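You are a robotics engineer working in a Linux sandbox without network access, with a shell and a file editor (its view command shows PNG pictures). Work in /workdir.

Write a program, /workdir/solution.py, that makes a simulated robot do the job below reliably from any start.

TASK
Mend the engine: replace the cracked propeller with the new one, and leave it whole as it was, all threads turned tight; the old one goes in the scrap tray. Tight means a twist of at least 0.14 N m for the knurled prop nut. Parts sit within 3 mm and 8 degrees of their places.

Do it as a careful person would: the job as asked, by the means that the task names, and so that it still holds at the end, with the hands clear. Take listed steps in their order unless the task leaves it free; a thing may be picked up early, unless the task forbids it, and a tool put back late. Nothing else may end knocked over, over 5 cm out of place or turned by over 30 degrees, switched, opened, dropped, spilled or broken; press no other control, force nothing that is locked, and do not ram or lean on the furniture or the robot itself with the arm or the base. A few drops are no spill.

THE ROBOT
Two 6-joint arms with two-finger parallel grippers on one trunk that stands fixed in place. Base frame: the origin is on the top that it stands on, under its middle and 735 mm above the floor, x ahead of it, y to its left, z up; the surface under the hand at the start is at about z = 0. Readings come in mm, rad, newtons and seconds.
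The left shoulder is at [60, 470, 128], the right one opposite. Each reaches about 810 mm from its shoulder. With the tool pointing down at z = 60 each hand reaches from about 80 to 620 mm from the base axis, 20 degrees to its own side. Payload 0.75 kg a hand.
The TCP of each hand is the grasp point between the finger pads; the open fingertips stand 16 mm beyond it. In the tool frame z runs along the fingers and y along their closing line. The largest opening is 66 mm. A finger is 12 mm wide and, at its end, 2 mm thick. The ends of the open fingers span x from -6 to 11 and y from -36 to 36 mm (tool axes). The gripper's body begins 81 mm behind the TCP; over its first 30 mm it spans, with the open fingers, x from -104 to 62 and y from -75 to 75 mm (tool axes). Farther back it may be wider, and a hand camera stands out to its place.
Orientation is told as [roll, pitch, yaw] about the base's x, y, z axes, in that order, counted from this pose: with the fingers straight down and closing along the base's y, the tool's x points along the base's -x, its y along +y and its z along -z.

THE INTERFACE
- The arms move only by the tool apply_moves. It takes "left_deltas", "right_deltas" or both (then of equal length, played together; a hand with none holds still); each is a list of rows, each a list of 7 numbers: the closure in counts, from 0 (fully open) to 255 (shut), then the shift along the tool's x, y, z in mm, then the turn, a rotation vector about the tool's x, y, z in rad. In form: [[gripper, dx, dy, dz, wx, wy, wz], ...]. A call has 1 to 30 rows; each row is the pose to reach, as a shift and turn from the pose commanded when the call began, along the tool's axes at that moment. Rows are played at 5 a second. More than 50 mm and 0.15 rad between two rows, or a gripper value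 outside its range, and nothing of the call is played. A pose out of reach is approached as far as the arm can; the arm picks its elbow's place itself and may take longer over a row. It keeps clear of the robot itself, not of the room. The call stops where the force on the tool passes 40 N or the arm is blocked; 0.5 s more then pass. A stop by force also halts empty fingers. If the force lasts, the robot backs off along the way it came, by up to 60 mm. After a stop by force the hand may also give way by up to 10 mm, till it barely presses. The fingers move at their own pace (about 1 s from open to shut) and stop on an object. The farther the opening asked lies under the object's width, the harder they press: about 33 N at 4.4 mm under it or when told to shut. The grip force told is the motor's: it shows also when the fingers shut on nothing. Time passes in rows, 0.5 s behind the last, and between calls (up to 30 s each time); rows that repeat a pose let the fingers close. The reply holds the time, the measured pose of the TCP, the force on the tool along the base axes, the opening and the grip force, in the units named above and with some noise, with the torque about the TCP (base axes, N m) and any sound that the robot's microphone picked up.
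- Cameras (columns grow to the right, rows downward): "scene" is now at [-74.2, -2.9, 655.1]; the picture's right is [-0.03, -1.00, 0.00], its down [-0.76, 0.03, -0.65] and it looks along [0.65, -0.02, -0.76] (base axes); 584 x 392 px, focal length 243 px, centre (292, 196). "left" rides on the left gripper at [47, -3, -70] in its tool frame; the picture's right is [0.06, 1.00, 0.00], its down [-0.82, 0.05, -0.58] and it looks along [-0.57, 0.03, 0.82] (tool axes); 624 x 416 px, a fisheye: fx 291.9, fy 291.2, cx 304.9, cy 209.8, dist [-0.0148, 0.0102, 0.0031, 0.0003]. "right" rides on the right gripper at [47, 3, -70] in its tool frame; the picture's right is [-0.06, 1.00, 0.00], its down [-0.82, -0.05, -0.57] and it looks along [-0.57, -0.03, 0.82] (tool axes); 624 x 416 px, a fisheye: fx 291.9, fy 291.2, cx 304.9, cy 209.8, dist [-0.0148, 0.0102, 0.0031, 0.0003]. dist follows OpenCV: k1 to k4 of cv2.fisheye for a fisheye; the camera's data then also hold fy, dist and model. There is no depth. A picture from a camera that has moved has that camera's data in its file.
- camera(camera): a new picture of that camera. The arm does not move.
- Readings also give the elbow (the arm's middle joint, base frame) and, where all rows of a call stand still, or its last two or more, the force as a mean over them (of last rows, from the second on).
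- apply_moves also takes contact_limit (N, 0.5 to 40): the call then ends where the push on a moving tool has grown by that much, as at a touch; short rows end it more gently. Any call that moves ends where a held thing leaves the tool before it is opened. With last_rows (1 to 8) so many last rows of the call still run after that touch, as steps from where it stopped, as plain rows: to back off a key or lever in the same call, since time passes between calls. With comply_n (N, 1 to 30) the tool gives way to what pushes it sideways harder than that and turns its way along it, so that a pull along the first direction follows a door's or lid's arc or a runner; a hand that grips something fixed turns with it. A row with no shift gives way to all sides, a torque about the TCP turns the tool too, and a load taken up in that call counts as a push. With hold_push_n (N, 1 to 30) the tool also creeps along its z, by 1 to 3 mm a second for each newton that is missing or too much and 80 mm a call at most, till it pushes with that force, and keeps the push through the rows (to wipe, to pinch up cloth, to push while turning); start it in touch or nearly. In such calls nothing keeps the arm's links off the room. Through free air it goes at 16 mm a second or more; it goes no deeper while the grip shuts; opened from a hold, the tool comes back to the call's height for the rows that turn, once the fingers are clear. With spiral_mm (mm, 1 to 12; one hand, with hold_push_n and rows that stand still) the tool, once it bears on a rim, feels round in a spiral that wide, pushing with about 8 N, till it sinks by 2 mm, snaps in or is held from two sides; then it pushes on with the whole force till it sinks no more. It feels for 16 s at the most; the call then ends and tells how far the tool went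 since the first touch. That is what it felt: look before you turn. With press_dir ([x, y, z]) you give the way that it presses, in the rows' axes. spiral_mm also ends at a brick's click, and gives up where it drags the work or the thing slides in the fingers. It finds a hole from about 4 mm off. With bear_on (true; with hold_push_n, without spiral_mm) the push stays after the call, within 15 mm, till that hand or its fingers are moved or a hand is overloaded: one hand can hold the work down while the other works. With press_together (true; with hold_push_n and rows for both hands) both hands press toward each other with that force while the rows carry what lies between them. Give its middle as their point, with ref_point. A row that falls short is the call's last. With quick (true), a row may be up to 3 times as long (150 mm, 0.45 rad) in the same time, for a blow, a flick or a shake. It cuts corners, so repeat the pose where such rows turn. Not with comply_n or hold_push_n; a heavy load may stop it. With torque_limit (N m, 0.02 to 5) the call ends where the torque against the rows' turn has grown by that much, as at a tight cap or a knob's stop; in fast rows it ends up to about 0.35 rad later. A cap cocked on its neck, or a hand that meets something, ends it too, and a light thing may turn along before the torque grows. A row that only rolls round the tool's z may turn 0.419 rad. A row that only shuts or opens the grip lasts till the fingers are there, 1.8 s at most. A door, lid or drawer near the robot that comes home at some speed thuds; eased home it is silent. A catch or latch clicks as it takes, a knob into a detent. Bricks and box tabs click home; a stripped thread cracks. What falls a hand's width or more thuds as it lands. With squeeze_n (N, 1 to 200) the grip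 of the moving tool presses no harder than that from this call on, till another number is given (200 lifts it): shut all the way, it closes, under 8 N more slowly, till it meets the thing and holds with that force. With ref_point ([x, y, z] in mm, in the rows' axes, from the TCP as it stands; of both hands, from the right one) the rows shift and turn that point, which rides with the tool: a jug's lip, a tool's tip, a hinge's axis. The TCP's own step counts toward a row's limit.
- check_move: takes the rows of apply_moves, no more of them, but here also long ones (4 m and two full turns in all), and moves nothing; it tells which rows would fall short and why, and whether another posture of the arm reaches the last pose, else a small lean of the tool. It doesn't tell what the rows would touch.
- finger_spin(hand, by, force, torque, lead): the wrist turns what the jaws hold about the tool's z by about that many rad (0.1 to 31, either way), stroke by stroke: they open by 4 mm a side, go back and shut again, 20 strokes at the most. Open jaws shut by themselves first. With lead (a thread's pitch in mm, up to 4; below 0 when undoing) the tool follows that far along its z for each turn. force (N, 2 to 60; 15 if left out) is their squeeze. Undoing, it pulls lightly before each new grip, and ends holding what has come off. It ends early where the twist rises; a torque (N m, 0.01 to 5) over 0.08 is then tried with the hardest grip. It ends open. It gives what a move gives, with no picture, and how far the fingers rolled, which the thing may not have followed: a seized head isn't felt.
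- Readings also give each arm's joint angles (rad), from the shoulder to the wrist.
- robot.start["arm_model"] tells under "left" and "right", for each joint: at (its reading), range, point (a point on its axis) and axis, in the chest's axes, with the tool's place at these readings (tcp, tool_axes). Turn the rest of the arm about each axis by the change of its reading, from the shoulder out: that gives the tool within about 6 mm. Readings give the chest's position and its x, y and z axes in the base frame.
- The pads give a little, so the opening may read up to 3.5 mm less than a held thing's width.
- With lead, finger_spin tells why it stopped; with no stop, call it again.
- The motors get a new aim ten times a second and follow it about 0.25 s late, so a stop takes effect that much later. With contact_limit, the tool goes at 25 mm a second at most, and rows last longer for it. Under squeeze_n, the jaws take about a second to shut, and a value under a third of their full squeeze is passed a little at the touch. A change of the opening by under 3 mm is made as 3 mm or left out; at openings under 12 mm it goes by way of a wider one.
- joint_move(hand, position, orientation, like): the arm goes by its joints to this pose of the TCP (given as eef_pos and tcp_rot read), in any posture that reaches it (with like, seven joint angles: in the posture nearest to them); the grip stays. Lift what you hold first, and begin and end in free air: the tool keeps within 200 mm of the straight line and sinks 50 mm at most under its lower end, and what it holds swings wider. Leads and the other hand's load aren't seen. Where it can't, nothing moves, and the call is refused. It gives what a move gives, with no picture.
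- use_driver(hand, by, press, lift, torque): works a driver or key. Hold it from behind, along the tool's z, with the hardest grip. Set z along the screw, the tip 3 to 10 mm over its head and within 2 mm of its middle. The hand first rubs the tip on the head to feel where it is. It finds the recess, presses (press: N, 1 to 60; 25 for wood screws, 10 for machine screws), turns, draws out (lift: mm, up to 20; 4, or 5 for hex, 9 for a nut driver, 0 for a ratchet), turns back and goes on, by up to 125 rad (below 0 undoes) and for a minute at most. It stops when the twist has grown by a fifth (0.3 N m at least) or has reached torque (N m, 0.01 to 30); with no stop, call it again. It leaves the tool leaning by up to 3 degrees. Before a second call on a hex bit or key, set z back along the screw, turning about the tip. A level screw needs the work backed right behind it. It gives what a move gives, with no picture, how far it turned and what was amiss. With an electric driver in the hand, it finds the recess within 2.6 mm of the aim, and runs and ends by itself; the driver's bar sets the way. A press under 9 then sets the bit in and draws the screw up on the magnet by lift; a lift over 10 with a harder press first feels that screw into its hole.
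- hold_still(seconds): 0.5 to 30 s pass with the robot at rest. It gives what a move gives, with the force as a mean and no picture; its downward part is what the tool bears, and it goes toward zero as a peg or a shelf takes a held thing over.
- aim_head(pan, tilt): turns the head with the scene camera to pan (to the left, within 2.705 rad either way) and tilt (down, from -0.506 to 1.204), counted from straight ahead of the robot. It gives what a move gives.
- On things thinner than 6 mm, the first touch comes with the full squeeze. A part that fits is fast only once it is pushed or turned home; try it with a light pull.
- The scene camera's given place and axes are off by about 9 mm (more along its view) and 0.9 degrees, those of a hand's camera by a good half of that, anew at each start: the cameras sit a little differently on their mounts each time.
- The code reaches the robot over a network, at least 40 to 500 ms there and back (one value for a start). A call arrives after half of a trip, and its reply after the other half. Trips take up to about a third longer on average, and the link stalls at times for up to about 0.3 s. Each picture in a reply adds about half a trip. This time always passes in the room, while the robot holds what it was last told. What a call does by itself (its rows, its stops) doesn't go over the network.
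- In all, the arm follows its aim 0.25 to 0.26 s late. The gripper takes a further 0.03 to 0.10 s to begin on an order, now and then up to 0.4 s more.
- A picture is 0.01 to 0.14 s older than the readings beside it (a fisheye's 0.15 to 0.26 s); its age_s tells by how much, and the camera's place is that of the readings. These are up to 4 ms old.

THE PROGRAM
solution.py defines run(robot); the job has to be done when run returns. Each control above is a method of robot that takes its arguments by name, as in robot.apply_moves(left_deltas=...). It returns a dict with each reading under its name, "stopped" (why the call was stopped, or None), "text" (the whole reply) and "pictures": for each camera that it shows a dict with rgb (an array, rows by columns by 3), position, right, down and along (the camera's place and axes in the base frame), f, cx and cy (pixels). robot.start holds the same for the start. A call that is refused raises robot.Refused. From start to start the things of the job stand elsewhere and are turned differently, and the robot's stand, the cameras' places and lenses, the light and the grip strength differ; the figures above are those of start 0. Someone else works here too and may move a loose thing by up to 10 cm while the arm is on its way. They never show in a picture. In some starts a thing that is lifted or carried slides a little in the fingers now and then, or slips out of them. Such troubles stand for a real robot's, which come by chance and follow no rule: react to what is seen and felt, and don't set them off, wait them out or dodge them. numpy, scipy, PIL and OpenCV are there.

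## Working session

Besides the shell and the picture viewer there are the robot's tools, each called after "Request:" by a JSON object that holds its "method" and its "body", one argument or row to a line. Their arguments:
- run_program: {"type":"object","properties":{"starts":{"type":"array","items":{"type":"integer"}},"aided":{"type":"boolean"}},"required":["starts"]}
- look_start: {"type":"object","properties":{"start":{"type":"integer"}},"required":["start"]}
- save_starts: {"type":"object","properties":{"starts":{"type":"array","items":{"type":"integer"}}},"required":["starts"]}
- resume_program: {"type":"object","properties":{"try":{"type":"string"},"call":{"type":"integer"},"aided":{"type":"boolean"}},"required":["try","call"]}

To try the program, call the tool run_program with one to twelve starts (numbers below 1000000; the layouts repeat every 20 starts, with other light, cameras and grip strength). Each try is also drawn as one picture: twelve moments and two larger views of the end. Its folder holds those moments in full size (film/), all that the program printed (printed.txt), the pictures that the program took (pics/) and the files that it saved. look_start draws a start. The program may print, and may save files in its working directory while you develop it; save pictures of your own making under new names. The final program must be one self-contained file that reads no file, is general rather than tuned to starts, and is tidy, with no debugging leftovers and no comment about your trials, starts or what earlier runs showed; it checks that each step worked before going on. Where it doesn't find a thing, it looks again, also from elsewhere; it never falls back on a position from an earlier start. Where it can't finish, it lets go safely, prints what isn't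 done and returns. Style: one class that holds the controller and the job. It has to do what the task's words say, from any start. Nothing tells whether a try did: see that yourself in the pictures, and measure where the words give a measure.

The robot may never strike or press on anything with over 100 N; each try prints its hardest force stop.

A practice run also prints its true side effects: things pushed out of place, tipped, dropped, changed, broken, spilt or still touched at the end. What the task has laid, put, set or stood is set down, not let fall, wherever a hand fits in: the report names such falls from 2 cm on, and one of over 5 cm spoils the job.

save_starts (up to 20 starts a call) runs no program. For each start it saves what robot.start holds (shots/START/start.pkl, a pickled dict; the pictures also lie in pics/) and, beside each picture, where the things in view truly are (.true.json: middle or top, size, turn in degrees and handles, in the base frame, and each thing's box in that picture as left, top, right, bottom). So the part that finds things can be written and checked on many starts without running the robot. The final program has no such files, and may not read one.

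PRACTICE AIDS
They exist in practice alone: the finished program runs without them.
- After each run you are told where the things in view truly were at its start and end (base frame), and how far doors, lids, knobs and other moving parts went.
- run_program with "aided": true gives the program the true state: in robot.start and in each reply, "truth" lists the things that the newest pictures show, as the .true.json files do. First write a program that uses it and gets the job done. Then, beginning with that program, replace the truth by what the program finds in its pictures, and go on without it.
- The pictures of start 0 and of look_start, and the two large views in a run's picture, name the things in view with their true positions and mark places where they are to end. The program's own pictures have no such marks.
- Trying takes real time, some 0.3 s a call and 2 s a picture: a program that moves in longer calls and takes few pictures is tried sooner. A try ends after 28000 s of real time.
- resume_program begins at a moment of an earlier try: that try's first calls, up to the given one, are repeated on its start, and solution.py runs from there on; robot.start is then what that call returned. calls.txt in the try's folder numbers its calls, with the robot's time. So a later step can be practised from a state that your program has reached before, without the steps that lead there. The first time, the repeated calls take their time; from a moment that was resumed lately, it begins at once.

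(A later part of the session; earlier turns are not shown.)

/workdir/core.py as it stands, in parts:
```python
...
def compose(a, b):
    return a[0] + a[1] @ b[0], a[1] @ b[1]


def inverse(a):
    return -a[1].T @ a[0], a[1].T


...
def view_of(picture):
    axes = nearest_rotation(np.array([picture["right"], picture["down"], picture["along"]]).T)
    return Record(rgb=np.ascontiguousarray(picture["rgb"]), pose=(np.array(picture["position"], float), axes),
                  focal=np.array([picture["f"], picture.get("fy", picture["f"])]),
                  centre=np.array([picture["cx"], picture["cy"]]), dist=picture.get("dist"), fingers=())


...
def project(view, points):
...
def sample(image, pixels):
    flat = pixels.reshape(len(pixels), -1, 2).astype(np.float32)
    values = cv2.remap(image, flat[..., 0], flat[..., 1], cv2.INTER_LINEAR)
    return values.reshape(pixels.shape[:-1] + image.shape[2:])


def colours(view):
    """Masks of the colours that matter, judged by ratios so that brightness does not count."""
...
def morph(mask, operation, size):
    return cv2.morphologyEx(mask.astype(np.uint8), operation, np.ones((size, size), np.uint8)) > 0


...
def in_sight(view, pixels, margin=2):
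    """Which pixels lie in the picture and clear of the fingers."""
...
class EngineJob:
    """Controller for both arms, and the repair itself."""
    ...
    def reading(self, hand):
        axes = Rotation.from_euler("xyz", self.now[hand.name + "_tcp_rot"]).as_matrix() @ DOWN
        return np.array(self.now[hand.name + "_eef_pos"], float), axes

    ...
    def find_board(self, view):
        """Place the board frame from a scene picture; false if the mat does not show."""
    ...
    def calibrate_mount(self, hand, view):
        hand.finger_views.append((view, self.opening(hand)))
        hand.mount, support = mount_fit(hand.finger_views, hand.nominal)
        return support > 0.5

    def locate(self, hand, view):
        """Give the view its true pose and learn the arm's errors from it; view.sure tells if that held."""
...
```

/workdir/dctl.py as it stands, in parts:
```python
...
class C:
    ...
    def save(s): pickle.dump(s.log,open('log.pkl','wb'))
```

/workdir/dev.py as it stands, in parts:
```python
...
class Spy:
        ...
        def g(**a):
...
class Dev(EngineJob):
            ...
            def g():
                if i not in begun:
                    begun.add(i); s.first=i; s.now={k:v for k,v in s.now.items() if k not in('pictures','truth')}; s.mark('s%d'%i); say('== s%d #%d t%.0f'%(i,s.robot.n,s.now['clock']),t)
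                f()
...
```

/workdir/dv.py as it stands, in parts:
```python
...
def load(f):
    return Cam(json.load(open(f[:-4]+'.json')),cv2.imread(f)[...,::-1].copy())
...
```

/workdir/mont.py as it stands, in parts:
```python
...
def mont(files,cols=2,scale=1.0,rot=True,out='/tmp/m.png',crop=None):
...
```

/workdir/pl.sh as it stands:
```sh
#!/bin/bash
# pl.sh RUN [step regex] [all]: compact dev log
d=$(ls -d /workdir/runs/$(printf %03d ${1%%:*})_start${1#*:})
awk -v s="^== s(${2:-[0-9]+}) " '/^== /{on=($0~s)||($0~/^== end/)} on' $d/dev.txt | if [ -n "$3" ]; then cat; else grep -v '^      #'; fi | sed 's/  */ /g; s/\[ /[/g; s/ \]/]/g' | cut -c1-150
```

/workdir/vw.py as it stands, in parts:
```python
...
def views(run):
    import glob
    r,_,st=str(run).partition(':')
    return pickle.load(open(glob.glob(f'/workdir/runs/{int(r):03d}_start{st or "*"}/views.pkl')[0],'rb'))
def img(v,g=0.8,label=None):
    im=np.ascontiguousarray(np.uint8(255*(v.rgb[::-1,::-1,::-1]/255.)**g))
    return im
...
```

View /workdir/runs/024_start23/film.png

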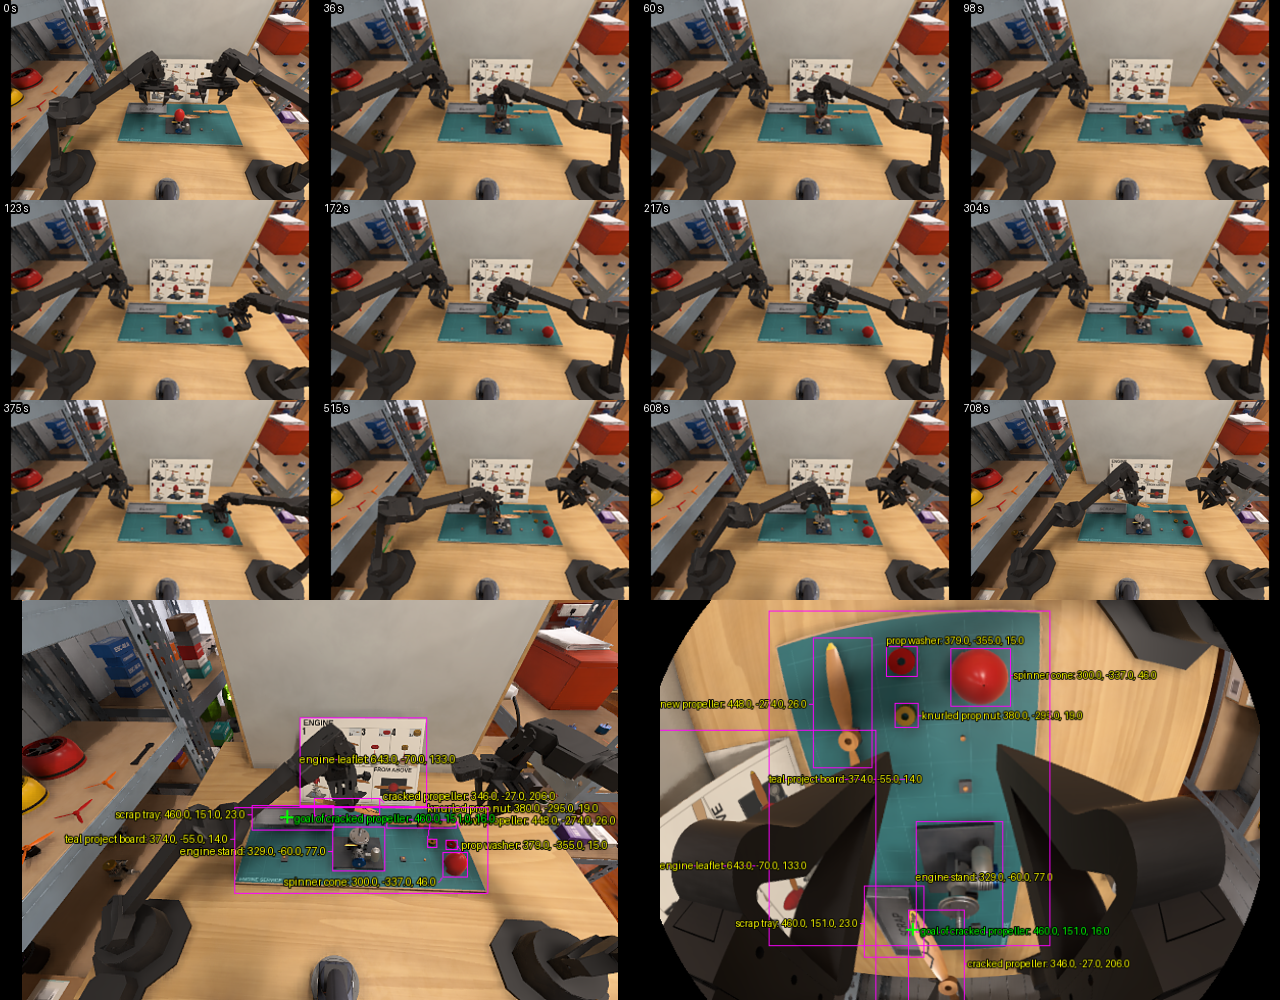

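```bash
cd /workdir; cat vw.py; cat mont.py; for s in 18 24 26 36; do echo "--- $s"; ./pl.sh 24:$s 4 | grep -v TRUE | head -50; done
```

```text
import sys
from dev import *
from mont import mont
def views(run):
    import glob
    r,_,st=str(run).partition(':')
    return pickle.load(open(glob.glob(f'/workdir/runs/{int(r):03d}_start{st or "*"}/views.pkl')[0],'rb'))
def img(v,g=0.8,label=None):
    im=np.ascontiguousarray(np.uint8(255*(v.rgb[::-1,::-1,::-1]/255.)**g))
    return im
def rect(v,c,z,half=40,res=5,g=0.7):
    a=np.arange(-half*res,half*res+1)/res
    X,Yy=np.meshgrid(a,-a)
    P=np.stack([c[0]+X,c[1]+Yy,np.full_like(X,z)],-1)
    im=sample(v.rgb,project(v,P))
    return np.ascontiguousarray(np.uint8(255*(im[...,::-1]/255.)**g))
def ring(im,r,half=40,res=5,col=(0,255,0),c=(0,0)):
    for t in np.arange(0,6.28,0.2): cv2.circle(im,(int(round((half+c[0]+r*np.cos(t))*res)),int(round((half-c[1]-r*np.sin(t))*res))),1,col,-1)
    return im
if __name__=='__main__':
    V=views(sys.argv[1]); ids=eval(sys.argv[2]); sc=float(sys.argv[3]) if len(sys.argv)>3 else 1
    crop=eval(sys.argv[4]) if len(sys.argv)>4 else (0,0,624,416)
    ims=[]
    for i in ids:
        im=np.ascontiguousarray(img(V[i])[crop[1]:crop[3],crop[0]:crop[2]]); im=cv2.resize(im,None,fx=sc,fy=sc,interpolation=cv2.INTER_CUBIC if sc>1 else cv2.INTER_AREA); cv2.putText(im,str(i),(3,16),0,0.6,(0,255,255),2); ims.append(im)
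    mont(ims,max(1,min(len(ims),1400//ims[0].shape[1])))
import sys,cv2,numpy as np,glob
def mont(files,cols=2,scale=1.0,rot=True,out='/tmp/m.png',crop=None):
    ims=[]
    for f in files:
        im=cv2.imread(f) if isinstance(f,str) else f
        if isinstance(f,str) and rot and ('left' in f or 'right' in f): im=cv2.rotate(im,cv2.ROTATE_180)
        if crop: im=im[crop[1]:crop[3],crop[0]:crop[2]]
        im=cv2.resize(im,None,fx=scale,fy=scale,interpolation=cv2.INTER_CUBIC if scale>1 else cv2.INTER_AREA)
        if isinstance(f,str): cv2.putText(im,f.split('/')[-1][:-4],(3,14),0,0.5,(0,255,255),1)
        ims.append(im)
    H=max(i.shape[0] for i in ims);W=max(i.shape[1] for i in ims)
    ims=[cv2.copyMakeBorder(i,0,H-i.shape[0],0,W-i.shape[1],0) for i in ims]
    while len(ims)%cols: ims.append(ims[0]*0)
    cv2.imwrite(out,np.vstack([np.hstack(ims[i:i+cols]) for i in range(0,len(ims),cols)]))
if __name__=='__main__':
    import argparse
    a=argparse.ArgumentParser();a.add_argument('f',nargs='+');a.add_argument('-c',type=int,default=2);a.add_argument('-s',type=float,default=1);a.add_argument('-n',action='store_true');a.add_argument('-o',default='/tmp/m.png');a.add_argument('-x',type=int,nargs=4)
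    a=a.parse_args();mont(a.f,a.c,a.s,not a.n,a.o,a.x)
--- 18
== s4 #273 t376 put the cracked propeller in the scrap tray
 view26 #277 l sup57 sur [6.3 -8.1 2.] tool [63.7 193.7 222.1]
 see scrap tray True [-30.6 -70.9 12.] y1.0 
 view27 #281 l sup57 sur [0.6 -1.3 -0.8] tool [-42. 3.9 175.8]
 see cracked propeller True [-41.9 -3. 107.6] y0.4 | stand [-42.5 -3. 12.] y0.3
 lower False [-41.9 -3.7 109.4] goal [-41.9 -3. 107.6] drag 2.6
 view28 #313 l sup42 sur [0.1 -0.1 -0.6] tool [-30.1 -63.8 130.8]
 held [-2.1 -0. 16.9] world [-29.9 -70.2 115.] y-1.0 tilt [-0.3 -8.2]
 view29 #314 l sup42 sur [0. -0. -0.] tool [-30.1 -63.8 130.7]
 see scrap tray False [-30.6 -70.9 12.] y1.0 
 view30 #317 l sup54 sur [-0. 0. 0.] tool [-29.2 -27.5 207.1]
 see scrap tray False [-30.6 -70.9 12.] y1.0 
 view31 #319 l sup27 sur [-0.1 -0.1 -0.4] tool [-28.8 126.6 237.1]
 see scrap tray True [88.6 207.8 12.] y0.8 
 view32 #322 l sup33 sur [-0.3 0.2 0.2] tool [88. 217.3 145.3]
 held [-1.1 -0.1 17.6] world [88.5 207.3 130.7] y-6.7 tilt [-0.7 1.6]
 view33 #323 l sup36 sur [-0.2 0. -0.5] tool [87.8 217.3 144.8]
 see scrap tray True [90.2 209.8 12.] y0.0 
 lower False [90.8 208.6 15.4] goal [90.2 209.8 13.] drag 3.2
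 view34 #365 l sup29 sur [0.2 -0.4 0.3] tool [88. 216.8 85.8]
 see cracked propeller True [90.6 210. 14.8] y-0.1 
== end #741 t983 real 1675
--- 24
== s4 #276 t361 put the cracked propeller in the scrap tray
 view26 #280 l sup58 sur [2. -0.6 2.5] tool [57.2 199.3 221.3]
 see scrap tray True [-29.5 -70.6 12.] y1.2 
 view27 #284 l sup66 sur [3. -0.5 -0.3] tool [-40.1 4.5 175.7]
 see cracked propeller True [-42. -3.1 107.7] y0.8 | stand [-41.7 -3.3 12.] y0.8
 lower False [-40.3 -3.5 109.4] goal [-42. -3.1 107.7] drag 3.0
 view28 #316 l sup46 sur [0.1 0. -0.3] tool [-26.7 -63. 137.8]
 held [-2.2 0.3 18.3] world [-26.8 -70.2 120.8] y2.7 tilt [0.8 -8.2]
 view29 #317 l sup45 sur [-0. -0. -0.] tool [-26.8 -63.1 137.7]
 see scrap tray False [-29.5 -70.6 12.] y1.2 
 view30 #320 l sup61 sur [-0.2 0. 0.6] tool [-29.4 -28.9 209.]
 see scrap tray False [-29.5 -70.6 12.] y1.2 
 view31 #322 l sup27 sur [-0.3 -0.4 -0.5] tool [-31.3 125.9 236.9]
 see scrap tray True [91.7 207.5 12.] y-0.5 
 view32 #325 l sup39 sur [0.7 -0.2 0.6] tool [91.7 215.4 146.4]
 held [-2. 0.2 17.5] world [91.5 206. 131.6] y-0.8 tilt [-1. 1.3]
 view33 #326 l sup41 sur [-0.1 0.1 -0.3] tool [91.6 215.5 146.1]
 see scrap tray True [90.7 209.4 12.] y-0.4 
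 lower False [91.5 209.2 15.1] goal [90.7 209.4 13.] drag 2.5
 view34 #368 l sup33 sur [-0. -0. 0.1] tool [88.5 219. 84.4]
 see cracked propeller True [89.7 209.8 14.8] y0.1 
== end #749 t947 real 1746
--- 26
== s4 #288 t374 put the cracked propeller in the scrap tray
 view26 #292 l sup58 sur [-1.2 0.3 -0.6] tool [54.4 203.4 217.8]
 see scrap tray True [-28.4 -69.4 12.] y0.2 
 view27 #296 l sup63 sur [1.7 -0.1 -0.3] tool [-35.7 6. 176.3]
 see cracked propeller True [-40.3 -1.4 107.7] y-0.0 | stand [-40.5 -1.4 12.] y-0.1
 lower False [-41.1 -2. 109.7] goal [-40.3 -1.4 107.7] drag 3.7
 view28 #331 l sup44 sur [-0.3 0.1 -0.4] tool [-25.4 -63.6 138.7]
 held [-1.1 0.1 17.8] world [-25.4 -71.5 122.7] y1.0 tilt [0. -0.7]
 view29 #332 l sup44 sur [-0.1 -0.1 -0.1] tool [-25.5 -63.7 138.6]
 see scrap tray False [-28.4 -69.4 12.] y0.2 
 view30 #335 l sup55 sur [-0.4 -0.3 0.3] tool [-26.1 -27.6 206.9]
 see scrap tray False [-28.4 -69.4 12.] y0.2 
 view31 #337 l sup25 sur [-0.4 -0.3 0.3] tool [-29. 125.9 238.6]
 see scrap tray True [91.7 207.8 12.] y-0.4 
 view32 #340 l sup37 sur [1.1 0.2 0.6] tool [92.8 216.5 148.2]
 held [-1.2 0.1 18.1] world [92.7 208.2 132.1] y2.0 tilt [-0.2 0.9]
 view33 #341 l sup36 sur [0. 0.1 -0.2] tool [92.8 216.6 148.1]
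 see scrap tray True [90.6 209.5 12.] y-0.2 
 lower False [91.9 208.9 15.1] goal [90.6 209.5 13.] drag 2.7
 view34 #383 l sup34 sur [0.2 0.6 0.1] tool [93.4 216.8 87.1]
 see cracked propeller True [89.1 211. 14.9] y0.7 
== end #774 t972 real 1656
--- 36
== s4 #274 t402 put the cracked propeller in the scrap tray
 view26 #278 l sup11 sur [-10.4 -7.4 -5.] tool [57.1 202.3 219.]
 see scrap tray False None 
 view27 #280 l sup0 sur [-1.1 -0.5 -0.7] tool [-31.2 129.7 246.1]
 see scrap tray False None 
 view28 #282 l sup0 sur [-4.7 1.6 -1.1] tool [62.4 202.2 245.4]
 see scrap tray False None 
 view29 #284 l sup0 sur [-3.4 0.2 -0.9] tool [-66.8 260.8 243.1]
 see scrap tray False None 
 view30 #286 l sup25 sur [1.4 -2.9 -2.2] tool [-38.6 98.4 244.8]
 see scrap tray True [43.1 194.1 12.] y-1.0 
 view31 #290 l sup0 sur [1.3 -1.7 -3.1] tool [-38.7 8.2 160.6]
 see cracked propeller False [-40.3 -0.8 109.] y0.1 | stand [-40.3 -0.8 12.] y0.1
 view32 #293 l sup19 sur [1.5 -1.1 -4.1] tool [-38. 42.4 207.1]
 see cracked propeller False [-40.3 -0.8 109.] y0.1 | stand [-40.3 -0.8 12.] y0.1
 view33 #295 l sup0 sur [-0.4 -0.1 -0.1] tool [-30.8 130.3 246.3]
 see cracked propeller False [-40.3 -0.8 109.] y0.1 | stand [-40.3 -0.8 12.] y0.1
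 view34 #297 l sup0 sur [-3.7 0.8 0.4] tool [60.3 201.3 247.1]
 see cracked propeller False [-40.3 -0.8 109.] y0.1 | stand [-40.3 -0.8 12.] y0.1
 view35 #299 l sup25 sur [38.8 8.4 0.1] tool [-28.1 269.1 242.7]
 see cracked propeller False [-40.3 -0.8 109.] y0.1 | stand [-40.3 -0.8 12.] y0.1
 view36 #301 l sup41 sur [2.3 1.4 1.5] tool [-36.6 101.3 247.2]
 see cracked propeller True [-74.5 -0.1 108.7] y0.2 | stand [-74.5 -0.8 12.] y0.3
 view37 #304 l sup25 sur [-0.4 0.8 -3.4] tool [-72.1 8.6 161.2]
 see cracked propeller True [-87.7 0.6 109.9] y0.1 | stand [-87.9 0.2 12.] y-0.0
 view38 #306 l sup18 sur [0.1 -0.9 -0.2] tool [-85.9 5.9 163.7]
 see cracked propeller True [-88.5 1.5 109.5] y0.0 | stand [-88.7 1.2 12.] y0.2
 lower False [-87.8 -0.9 110.7] goal [-88.5 1.5 109.5] drag 2.5
 view39 #344 l sup25 sur [2.8 5.4 -0.2] tool [47.5 206.1 147.2]
 held [-2. 0.1 16.9] world [47.2 199.6 131.4] y4.3 tilt [0.9 0.3]
 view40 #345 l sup25 sur [0.1 -0. -0.1] tool [47.6 206.1 147.1]
 see scrap tray False [43.1 194.1 12.] y-1.0 
 view41 #348 l sup20 sur [-2.4 -0.9 -0.6] tool [43.3 236.2 214.2]
 see scrap tray True [91.4 209.5 12.] y0.0 
 view42 #351 l sup33 sur [-0.6 3.1 -0.2] tool [92.2 219.7 147.7]
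 held [-2.2 0.1 16.8] world [91.8 213.5 131.9] y-0.3 tilt [-0.3 -1.1]
 view43 #352 l sup37 sur [-0. 0.1 0.] tool [92.1 219.9 147.7]
 see scrap tray True [90.2 201.8 12.] y0.1 
 lower True [90.2 201.7 13.3] goal [90.2 201.8 13.] drag 2.9
 view44 #396 l sup35 sur [1.5 0.5 1.3] tool [92.2 208.3 90.]
 see cracked propeller True [88.7 202.4 15.] y0.5 
== end #784 t1120 real 1835
```

```bash
cd /workdir; ./pl.sh 24:21 9 | grep -v TRUE | head -70
```

```text
== s9 #680 t860 put the spinner cone on
 view61 #684 r sup96 sur [0.3 -0.1 -0.2] tool [-71.1 -278.3 141.1]
 see spinner cone True [-79.9 -280.1 12.] y-0.3 
 lower True [-79.6 -280.4 11.8] goal [-79.9 -280.1 12.] drag 3.4
 view62 #708 r sup46 sur [-0.8 -0.1 0.1] tool [-80.4 -278.3 33.3]
 see spinner cone True [-80.1 -280.2 12.] y-0.3 
 view63 #717 r sup27 sur [-0.1 -0.3 -0.] tool [-41.9 -2.5 204.3]
 see engine False [-43.7 -2.4 12.] y-0.1 
 view64 #718 r sup27 sur [0.1 0. -0.1] tool [-41.8 -2.5 204.2]
 see engine False [-43.7 -2.4 12.] y-0.1 
 view65 #720 r sup33 sur [0.3 0.1 0.2] tool [-41.2 -45.3 213.3]
 see engine False [-43.7 -2.4 12.] y-0.1 
 view66 #722 r sup44 sur [0.3 0.2 -0.3] tool [-25.2 -128.5 238.9]
 see engine False [-43.7 -2.4 12.] y-0.1 
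 view67 #724 r sup44 sur [-0.5 0.1 -0.3] tool [64.7 -198.8 246.7]
 see engine False [-43.7 -2.4 12.] y-0.1 
 view68 #726 r sup46 sur [0.5 -0.5 0.2] tool [-59.5 -261.7 245.2]
 see engine False [-43.7 -2.4 12.] y-0.1 
 view69 #728 r sup77 sur [-0.2 0.8 0.4] tool [-38.6 -101.5 247.5]
 see engine True [-43.6 -2.7 12.] y0.6 
 view70 #730 r sup26 sur [-0. -0.6 -0.2] tool [-43.4 -3. 202.6]
 see engine False [-43.6 -2.7 12.] y0.6 
 view71 #731 r sup27 sur [0. -0. 0.] tool [-43.4 -3.1 202.6]
 see engine False [-43.6 -2.7 12.] y0.6 
 view72 #733 r sup34 sur [0.2 -0. -0.1] tool [-41.4 -46.1 211.7]
 see engine False [-43.6 -2.7 12.] y0.6 
 view73 #735 r sup43 sur [-0.2 0.3 -0.1] tool [-24.9 -127.4 240.]
 see engine False [-43.6 -2.7 12.] y0.6 
 view74 #737 r sup45 sur [-0.5 -0.1 -0.1] tool [64.6 -199.6 246.5]
 see engine False [-43.6 -2.7 12.] y0.6 
 view75 #739 r sup49 sur [0.5 -0.1 0.1] tool [-60.4 -260.8 244.]
 see engine False [-43.6 -2.7 12.] y0.6 
 view76 #741 r sup76 sur [-0.2 0.2 0.] tool [-37.2 -101.3 247.7]
 see engine True [-43.5 -2.6 12.] y0.5 
 view77 #743 r sup26 sur [-0.1 -0.2 0.1] tool [-44.6 -3.3 203.4]
 see engine False [-43.5 -2.6 12.] y0.5 
 view78 #744 r sup25 sur [0.2 -0. 0.1] tool [-44.4 -3.4 203.4]
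 see engine False [-43.5 -2.6 12.] y0.5 
 view79 #746 r sup32 sur [-0.1 -0.2 0.2] tool [-41.6 -45.3 213.2]
 see engine False [-43.5 -2.6 12.] y0.5 
 view80 #748 r sup45 sur [0.2 0.1 -0.3] tool [-25.1 -127.5 238.9]
 see engine False [-43.5 -2.6 12.] y0.5 
 view81 #750 r sup47 sur [0. 0. -0.4] tool [65. -197.2 247.]
 see engine False [-43.5 -2.6 12.] y0.5 
 view82 #752 r sup44 sur [0.2 0. 0.2] tool [-60.5 -262. 244.4]
 see engine False [-43.5 -2.6 12.] y0.5 
 view83 #754 r sup76 sur [-0.4 0.6 0.3] tool [-37.7 -101.9 247.]
 see engine True [-43.6 -2.7 12.] y0.4 
 SETBACK cannot get over the shaft
 view84 #756 r sup27 sur [-0.6 -1.1 -0.2] tool [-43.2 -4.3 203.5]
 see engine False [-43.6 -2.7 12.] y0.4 
 view85 #757 r sup26 sur [0.4 0.6 0.] tool [-42.8 -3.7 203.6]
 see engine False [-43.6 -2.7 12.] y0.4 
 view86 #759 r sup31 sur [0.1 0.1 0.3] tool [-41.8 -47.3 214.4]
 see engine False [-43.6 -2.7 12.] y0.4 
 view87 #761 r sup44 sur [0.2 -0.2 -0.3] tool [-25.6 -127.9 239.8]
 see engine False [-43.6 -2.7 12.] y0.4 
 view88 #763 r sup47 sur [-0.3 -0. -0.4] tool [64.2 -198.5 246.7]
 see engine False [-43.6 -2.7 12.] y0.4 
 view89 #765 r sup49 sur [0.2 -0.1 0.1] tool [-60. -261.2 243.8]
 see engine False [-43.6 -2.7 12.] y0.4 
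 view90 #767 r sup75 sur [-0.1 0.5 0.4] tool [-37.1 -101.8 247.5]
 see engine True [-43.6 -2.5 12.] y0.5 
 view91 #769 r sup27 sur [-0.3 -0.8 0.1] tool [-43.1 -2.5 203.8]
 see engine False [-43.6 -2.5 12.] y0.5 
 view92 #770 r sup26 sur [0.3 0.2 -0.1] tool [-42.8 -2.3 203.7]
 see engine True [-43.6 -2.7 12.] y0.5 
 view93 #772 r sup27 sur [-0. 0. 0.] tool [-42.7 -2. 203.6]
 see engine True [-43.5 -2.5 12.] y0.5 
 lower True [-43.8 -2.6 142.6] goal [-43.5 -2.5 142.] drag 2.6
```

```bash
cd /workdir; python - <<'E'
from vw import *
ims=[]
for r,i in (('24:23',26),('24:19',26),('24:36',26),('24:36',31),('24:21',63),('24:17',63)):
    v=views(r)[i]; im=img(v); cv2.putText(im,r+' %d'%i,(3,16),0,0.6,(0,255,255),2); ims.append(im)
mont(ims,2)
E
./pl.sh 24:36 0 | grep -v TRUE
```

```text
== s0 #0 t0 find the things
 view0 #0 l sup16 sur [-13.3 -0.1 1.4] tool [-90.9 167.7 281.]
 view1 #0 r sup121 sur [33.4 1.6 0.] tool [-70.1 -164.6 280.4]
 view2 #3 r sup108 sur [0.8 1.5 -0.6] tool [-8.7 -271.8 226.6]
 view3 #4 r sup108 sur [0.2 0.1 -0.] tool [-8.5 -271.7 226.6]
 see engine True [-40. -2.4 12.] y1.3 
 view4 #5 r sup107 sur [0. -0. -0.] tool [-8.5 -271.7 226.6]
 see new propeller True [70.1 -219.8 20.] y0.0 
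== end #784 t1120 real 1835
```

View /tmp/m.png

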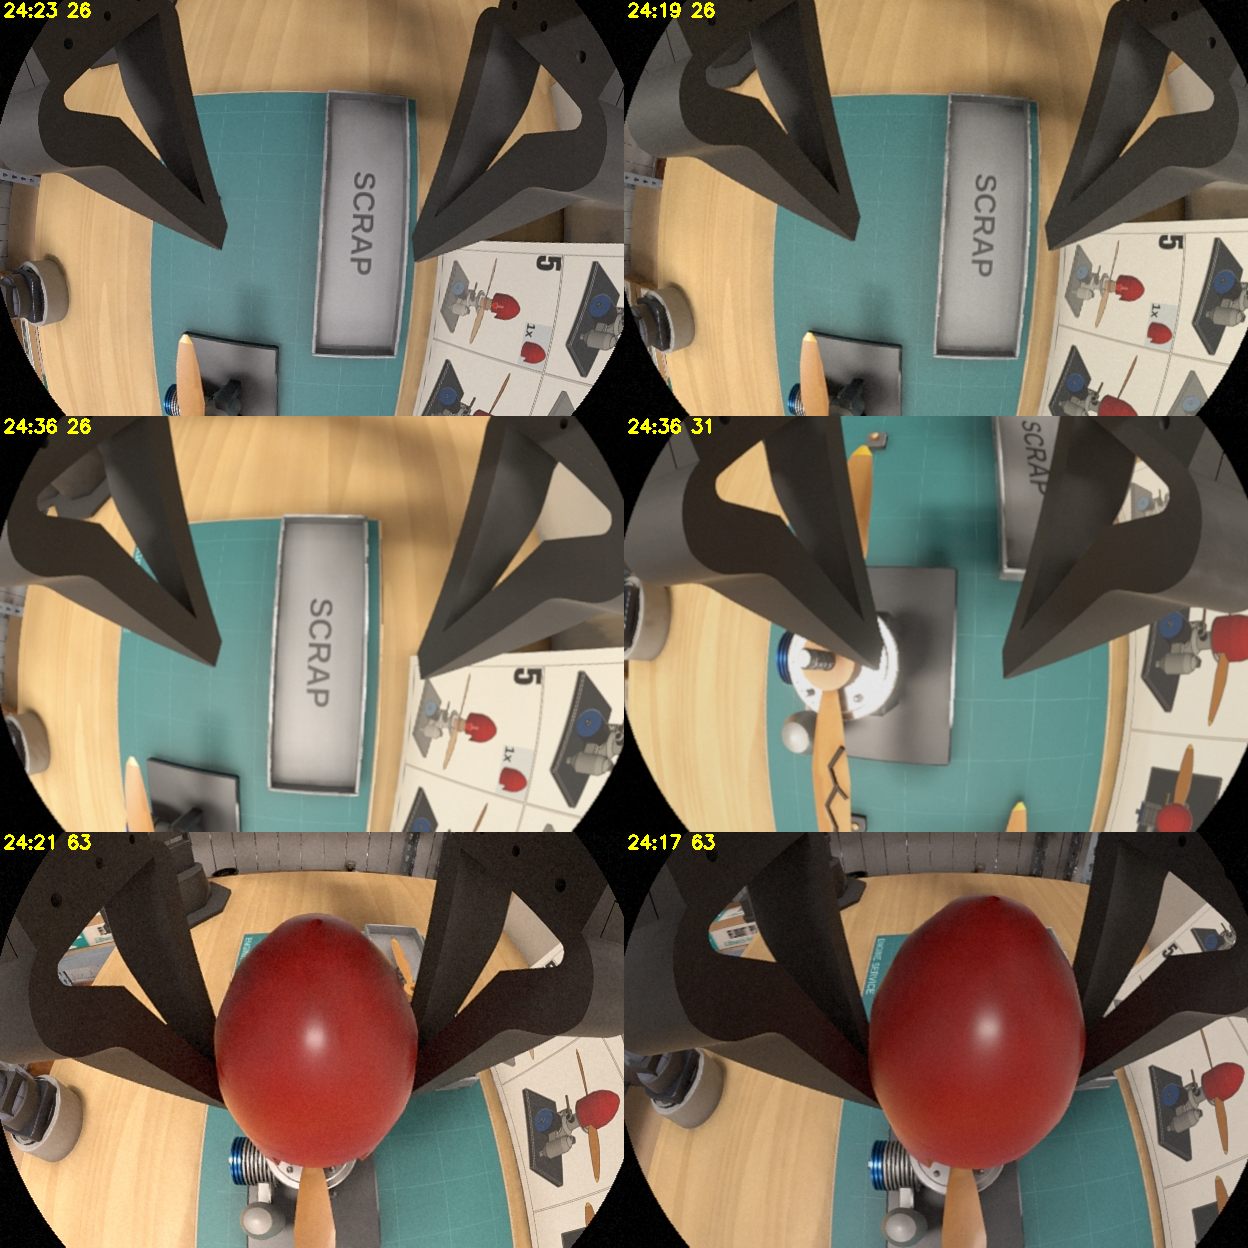

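Request:
{"method": "save_starts", "body": {
  "starts": [100,101,102,103,104,105,106,107,108,109,110,111,112,113,114,115,116,117,118,119]
}}

```text
shots/100: start.pkl, pics/000_scene.true.json, pics/000_right.true.json, pics/000_left.true.json
shots/101: start.pkl, pics/000_scene.true.json, pics/000_right.true.json, pics/000_left.true.json
shots/102: start.pkl, pics/000_scene.true.json, pics/000_right.true.json, pics/000_left.true.json
shots/103: start.pkl, pics/000_scene.true.json, pics/000_right.true.json, pics/000_left.true.json
shots/104: start.pkl, pics/000_scene.true.json, pics/000_right.true.json, pics/000_left.true.json
shots/105: start.pkl, pics/000_scene.true.json, pics/000_right.true.json, pics/000_left.true.json
shots/106: start.pkl, pics/000_scene.true.json, pics/000_right.true.json, pics/000_left.true.json
shots/107: start.pkl, pics/000_scene.true.json, pics/000_right.true.json, pics/000_left.true.json
shots/108: start.pkl, pics/000_scene.true.json, pics/000_right.true.json, pics/000_left.true.json
shots/109: start.pkl, pics/000_scene.true.json, pics/000_right.true.json, pics/000_left.true.json
shots/110: start.pkl, pics/000_scene.true.json, pics/000_right.true.json, pics/000_left.true.json
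shots/111: start.pkl, pics/000_scene.true.json, pics/000_right.true.json, pics/000_left.true.json
shots/112: start.pkl, pics/000_scene.true.json, pics/000_right.true.json, pics/000_left.true.json
shots/113: start.pkl, pics/000_scene.true.json, pics/000_right.true.json, pics/000_left.true.json
shots/114: start.pkl, pics/000_scene.true.json, pics/000_right.true.json, pics/000_left.true.json
shots/115: start.pkl, pics/000_scene.true.json, pics/000_right.true.json, pics/000_left.true.json
shots/116: start.pkl, pics/000_scene.true.json, pics/000_right.true.json, pics/000_left.true.json
shots/117: start.pkl, pics/000_scene.true.json, pics/000_right.true.json, pics/000_left.true.json
shots/118: start.pkl, pics/000_scene.true.json, pics/000_right.true.json, pics/000_left.true.json
shots/119: start.pkl, pics/000_scene.true.json, pics/000_right.true.json, pics/000_left.true.json
```

Request:
{"method": "save_starts", "body": {
  "starts": [120,121,122,123,124,125,126,127,128,129,130,131,132,133,134,135,136,137,138,139]
}}

```text
shots/120: start.pkl, pics/000_scene.true.json, pics/000_right.true.json, pics/000_left.true.json
shots/121: start.pkl, pics/000_scene.true.json, pics/000_right.true.json, pics/000_left.true.json
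shots/122: start.pkl, pics/000_scene.true.json, pics/000_right.true.json, pics/000_left.true.json
shots/123: start.pkl, pics/000_scene.true.json, pics/000_right.true.json, pics/000_left.true.json
shots/124: start.pkl, pics/000_scene.true.json, pics/000_right.true.json, pics/000_left.true.json
shots/125: start.pkl, pics/000_scene.true.json, pics/000_right.true.json, pics/000_left.true.json
shots/126: start.pkl, pics/000_scene.true.json, pics/000_right.true.json, pics/000_left.true.json
shots/127: start.pkl, pics/000_scene.true.json, pics/000_right.true.json, pics/000_left.true.json
shots/128: start.pkl, pics/000_scene.true.json, pics/000_right.true.json, pics/000_left.true.json
shots/129: start.pkl, pics/000_scene.true.json, pics/000_right.true.json, pics/000_left.true.json
shots/130: start.pkl, pics/000_scene.true.json, pics/000_right.true.json, pics/000_left.true.json
shots/131: start.pkl, pics/000_scene.true.json, pics/000_right.true.json, pics/000_left.true.json
shots/132: start.pkl, pics/000_scene.true.json, pics/000_right.true.json, pics/000_left.true.json
shots/133: start.pkl, pics/000_scene.true.json, pics/000_right.true.json, pics/000_left.true.json
shots/134: start.pkl, pics/000_scene.true.json, pics/000_right.true.json, pics/000_left.true.json
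shots/135: start.pkl, pics/000_scene.true.json, pics/000_right.true.json, pics/000_left.true.json
shots/136: start.pkl, pics/000_scene.true.json, pics/000_right.true.json, pics/000_left.true.json
shots/137: start.pkl, pics/000_scene.true.json, pics/000_right.true.json, pics/000_left.true.json
shots/138: start.pkl, pics/000_scene.true.json, pics/000_right.true.json, pics/000_left.true.json
shots/139: start.pkl, pics/000_scene.true.json, pics/000_right.true.json, pics/000_left.true.json
```

Request:
{"method": "save_starts", "body": {
  "starts": [140,141,142,143,144,145,146,147,148,149,150,151,152,153,154,155,156,157,158,36]
}}

```text
shots/140: start.pkl, pics/000_scene.true.json, pics/000_right.true.json, pics/000_left.true.json
shots/141: start.pkl, pics/000_scene.true.json, pics/000_right.true.json, pics/000_left.true.json
shots/142: start.pkl, pics/000_scene.true.json, pics/000_right.true.json, pics/000_left.true.json
shots/143: start.pkl, pics/000_scene.true.json, pics/000_right.true.json, pics/000_left.true.json
shots/144: start.pkl, pics/000_scene.true.json, pics/000_right.true.json, pics/000_left.true.json
shots/145: start.pkl, pics/000_scene.true.json, pics/000_right.true.json, pics/000_left.true.json
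shots/146: start.pkl, pics/000_scene.true.json, pics/000_right.true.json, pics/000_left.true.json
shots/147: start.pkl, pics/000_scene.true.json, pics/000_right.true.json, pics/000_left.true.json
shots/148: start.pkl, pics/000_scene.true.json, pics/000_right.true.json, pics/000_left.true.json
shots/149: start.pkl, pics/000_scene.true.json, pics/000_right.true.json, pics/000_left.true.json
shots/150: start.pkl, pics/000_scene.true.json, pics/000_right.true.json, pics/000_left.true.json
shots/151: start.pkl, pics/000_scene.true.json, pics/000_right.true.json, pics/000_left.true.json
shots/152: start.pkl, pics/000_scene.true.json, pics/000_right.true.json, pics/000_left.true.json
shots/153: start.pkl, pics/000_scene.true.json, pics/000_right.true.json, pics/000_left.true.json
shots/154: start.pkl, pics/000_scene.true.json, pics/000_right.true.json, pics/000_left.true.json
shots/155: start.pkl, pics/000_scene.true.json, pics/000_right.true.json, pics/000_left.true.json
shots/156: start.pkl, pics/000_scene.true.json, pics/000_right.true.json, pics/000_left.true.json
shots/157: start.pkl, pics/000_scene.true.json, pics/000_right.true.json, pics/000_left.true.json
shots/158: start.pkl, pics/000_scene.true.json, pics/000_right.true.json, pics/000_left.true.json
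shots/36: start.pkl, pics/000_scene.true.json, pics/000_right.true.json, pics/000_left.true.json
```

```bash
cd /workdir; cat > first.py <<'E'
import sys,pickle,json,glob,time
from vw import *
class R:
    Refused=Exception
    def __init__(s,st): s.start=st
def first(n):
    st=pickle.load(open(f'shots/{n}/start.pkl','rb')); J=EngineJob(R(st))
    T=json.load(open(f'shots/{n}/pics/000_scene.true.json')); T=T['things'] if isinstance(T,dict) else T
    B=[t for t in T if t['name']=='teal project board'][0]
    ok=J.find_board(view_of(st['pictures']['scene']))
    out=[n,ok,J.board[0][:2]-B['centre'][:2]]; vs=[]
    for h in (J.left,J.right):
        v=view_of(st['pictures'][h.name]); c=J.calibrate_mount(h,v); J.locate(h,v)
        true=J.reading(h)[0]-np.r_[B['centre'][:2],0]
        out+= [h.name[0],c,v.support,v.tool[0]-true]; vs.append(v)
    return J,out,vs
if __name__=='__main__':
    from multiprocessing import Pool
    ns=sorted(int(d.split('/')[1]) for d in glob.glob('shots/*'))
    def f(n): return first(n)[1]
    with Pool(2) as p: O=p.map(f,ns)
    S=np.array([[o[5],o[9]] for o in O]); print(np.percentile(S,[0,5,25,50,100],axis=0).T)
    print('board err',np.abs([o[2] for o in O]).max(0),'tool err',np.abs([o[k] for o in O for k in (6,10)]).max(0))
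    for o in O:
        if not o[1] or not o[4] or not o[8] or min(o[5],o[9])<70 or np.abs(np.r_[o[6],o[10]]).max()>20: print(*o)
E
time python first.py
```

```text
[[  0.   26.5  99.  108.  122. ]
 [  0.  103.  112.8 121.5 139. ]]
board err [30.5 23. ] tool err [42.4 28.3 37.5]
12 True [-3.3  5.5] l True 35 [ 6.  -0.9 -0.7] r True 104 [ 0.4  1.7 -0.7]
36 True [30.5 -0.9] l True 16 [-42.4   1.4   1.4] r True 121 [1.5 3.3 0. ]
122 True [-12.3  -0. ] l True 101 [-1.1 -0.4 -1.3] r True 0 [13.8 -0.3  0. ]
131 True [12.9 -1.8] l True 34 [ 0.4 -2.6  2.2] r True 129 [1.  3.6 1.4]
132 True [14.7 -9.6] l True 38 [ 7.4 -0.8 -0.8] r True 110 [ 0.2  1.8 -0.6]
135 True [-17.2  -0.9] l True 43 [-0.9 -1.7  3.6] r True 131 [ 2.7 -1.9 -0.2]
136 True [13.7  2.7] l True 27 [18.1 28.3 37.5] r True 108 [1.6 3.5 0.2]
138 True [14.9  6. ] l True 0 [-14.1  -5.7   0. ] r True 125 [-4.2  8.2  0.8]
152 True [-12.3   2.3] l True 0 [12.2 -2.3  0. ] r True 8 [12.4 -2.3  0. ]
156 True [12.4 11.1] l True 0 [-14.  -11.8  -0. ] r True 115 [-0.2  4.4  0.4]
real	0m22.472s
user	0m38.951s
sys	0m4.491s
```

```bash
cd /workdir; python - <<'E'
from first import *
ims=[]
for n,k in ((36,0),(122,1),(136,0),(138,0),(152,0),(156,0)):
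    J,o,vs=first(n); v=vs[k]; m=colours(v)
    im=v.rgb[...,::-1].copy()
    for mask,c in ((m.teal,(0,255,0)),(m.wood,(0,0,255))):
        mm=morph(mask,cv2.MORPH_OPEN,3); im[mm&~morph(mm,cv2.MORPH_ERODE,3)]=c
    P=np.array([(x,y,12) for x in np.linspace(-147,147,30) for y in (-347,347)]+[(x,y,12) for y in np.linspace(-347,347,70) for x in (-147,147)])
    for p in project(v,P): cv2.circle(im,(int(p[0]),int(p[1])),1,(255,0,255),-1)
    im=np.ascontiguousarray(im[::-1,::-1]); cv2.putText(im,str(n),(3,16),0,0.6,(0,255,255),2); ims.append(im)
mont(ims,2)
E
```

```text
(no output)
```

View /tmp/m.png

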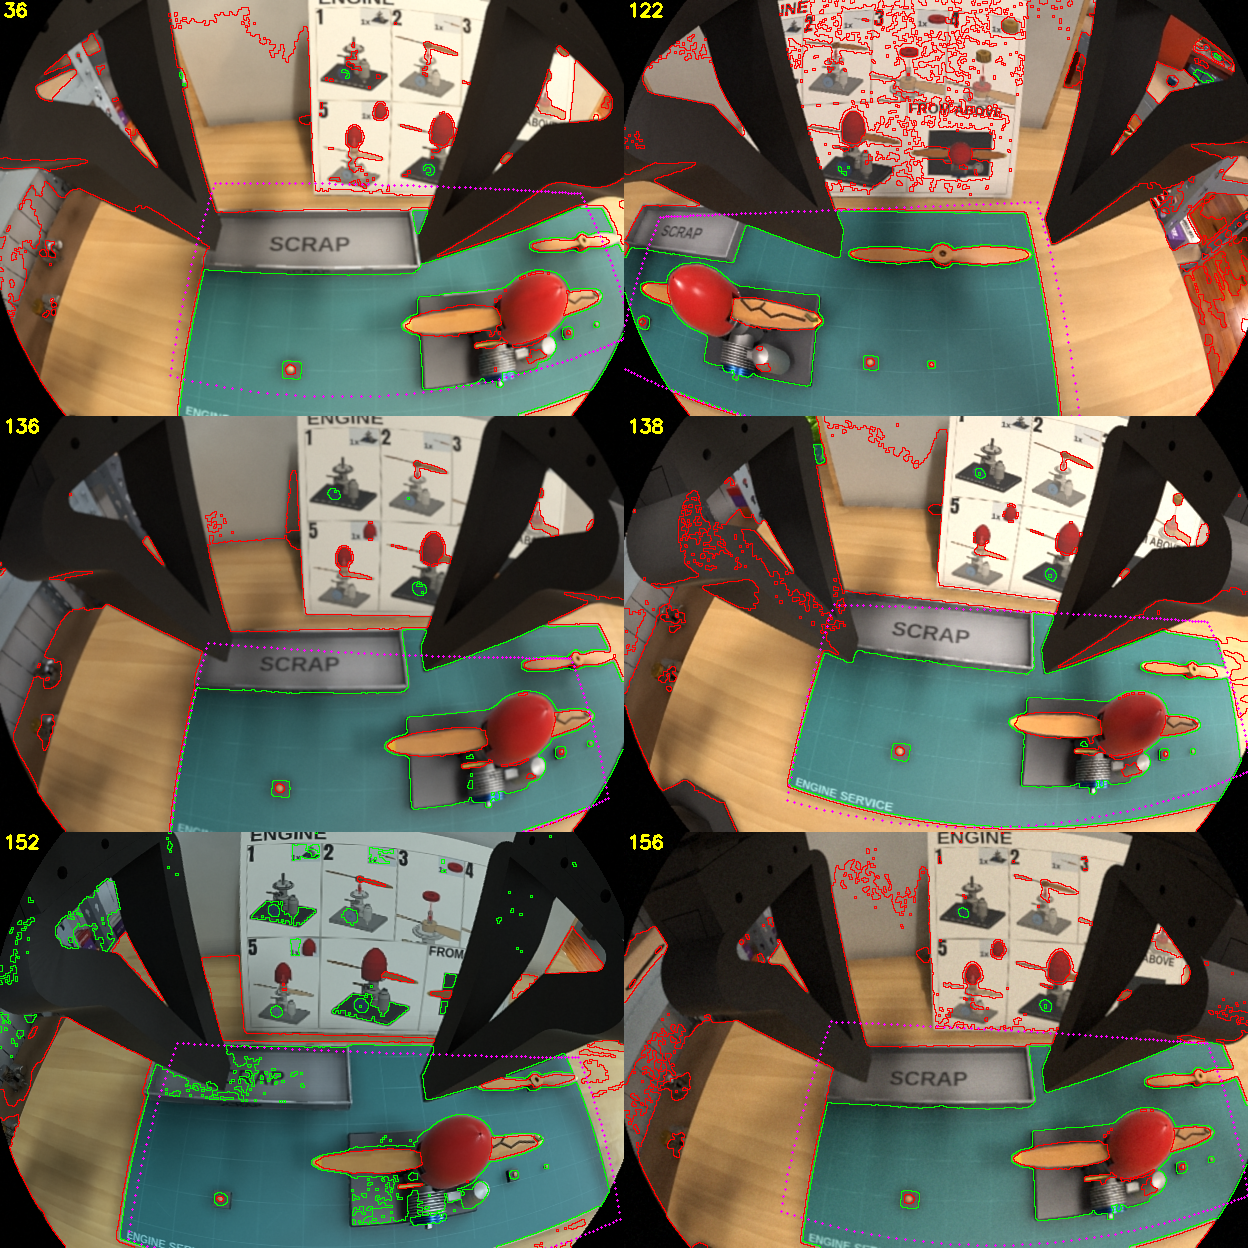

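```bash
cd /workdir; cat > wb.py <<'E'
from first import *
from multiprocessing import Pool
ns=sorted(int(d.split('/')[1]) for d in glob.glob('shots/*'))
def f(n):
    J,o,vs=first(n); st=pickle.load(open(f'shots/{n}/start.pkl','rb')); out=[]
    for k,v in enumerate(vs+[view_of(st['pictures']['scene'])]):
        if k==2: v.pose=compose(inverse(J.board),v.pose)
        s=1 if k!=1 else -1
        def med(P):
            px=project(v,np.array(P,float)); ok=in_sight(v,px) if k<2 else np.ones(len(px),bool)
            c=sample(v.rgb.astype(np.float32),px[ok]); return np.median(c,0)
        m=med([(x,y*s,12) for x in range(-110,0,10) for y in range(130,310,10)])
        w=med([(x,y*s,0) for x in range(-140,0,10) for y in range(385,460,10)])
        out.append(np.r_[n,k,m,w])
    return out
with Pool(2) as p: O=np.array(sum(p.map(f,ns),[]))
np.save('wb.npy',O)
np.set_printoptions(precision=2)
for k in range(3):
    o=O[O[:,1]==k]; L=np.log(o[:,2:]); c=np.c_[L[:,0]-L[:,1],L[:,2]-L[:,1],L[:,3]-L[:,4],L[:,5]-L[:,4]]
    print(k,'mean',np.exp(c.mean(0)),'sd',c.std(0),'min',np.exp(c.min(0)),'max',np.exp(c.max(0)),'corr',np.corrcoef(c.T)[[0,1],[2,3]],'resid',(c[:,:2]-c[:,2:]).std(0),'G',np.percentile(o[:,3],[0,50,100]))
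print(O[O[:,0]==152])
E
python wb.py
```

```text
0 mean [0.56 0.98 1.3  0.62] sd [0.06 0.03 0.04 0.05] min [0.46 0.92 1.13 0.57] max [0.69 1.07 1.44 0.72] corr [0.27 0.71] resid [0.06 0.03] G [ 67.15  95.8  142.06]
1 mean [0.61 0.98 1.24 0.68] sd [0.04 0.03 0.04 0.04] min [0.49 0.92 1.03 0.62] max [0.66 1.11 1.36 0.77] corr [0.67 0.82] resid [0.03 0.02] G [ 77.14 110.51 139.91]
2 mean [0.53 0.98 1.3  0.62] sd [0.04 0.03 0.03 0.03] min [0.46 0.92 1.19 0.58] max [0.58 1.05 1.41 0.66] corr [0.78 0.98] resid [0.03 0.01] G [ 60.19  92.15 124.  ]
[[152.     0.    46.86 101.45 108.88 131.11 115.65  78.35]
 [152.     1.    68.56 139.91 155.66 200.46 194.87 150.23]
 [152.     2.    46.6   95.36  97.61 135.29 109.07  70.68]]
```

```bash
cd /workdir; cat > wb2.py <<'E'
from vw import *
O=np.load('wb.npy'); np.set_printoptions(precision=3)
N=[]
for n,k in O[:,:2].astype(int):
    st=pickle.load(open(f'shots/{n}/start.pkl','rb')); rgb=st['pictures'][['left','right','scene'][k]]['rgb']
    px=cv2.blur(rgb,(5,5))[::2,::2].reshape(-1,3).astype(float); top,low=px.max(1),px.min(1)
    pale=(low>0.72*top)&(low>90)&(top<245)
    m=np.median(px[pale]/px[pale,1:2],0); N.append([m[0],m[2],pale.mean()])
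N=np.array(N)
for k in range(3):
    s=O[:,1]==k; L=np.log(O[s,2:]); c=np.c_[L[:,0]-L[:,1],L[:,2]-L[:,1],L[:,3]-L[:,4],L[:,5]-L[:,4]]; g=np.log(N[s,:2])
    print(k,np.exp(g.mean(0)),g.std(0),np.exp(g.min(0)),np.exp(g.max(0)),'share',N[s,2].min(),'sd before',c.std(0),'after',(c-np.tile(g,2)).std(0))
print(N[O[:,0]==152])
E
python wb2.py
```

```text
0 [1.054 0.902] [0.033 0.033] [0.921 0.833] [1.14  0.978] share 0.10581545857988166 sd before [0.063 0.034 0.039 0.047] after [0.055 0.019 0.015 0.022]
1 [1.056 0.9  ] [0.035 0.031] [0.891 0.85 ] [1.141 0.994] share 0.0922707100591716 sd before [0.041 0.034 0.044 0.04 ] after [0.017 0.007 0.026 0.02 ]
2 [1.045 0.91 ] [0.029 0.031] [0.972 0.85 ] [1.133 0.979] share 0.08448071009225608 sd before [0.041 0.032 0.032 0.032] after [0.023 0.008 0.012 0.009]
[[0.921 0.978 0.215]
 [0.891 0.994 0.334]
 [1.006 0.939 0.104]]
```

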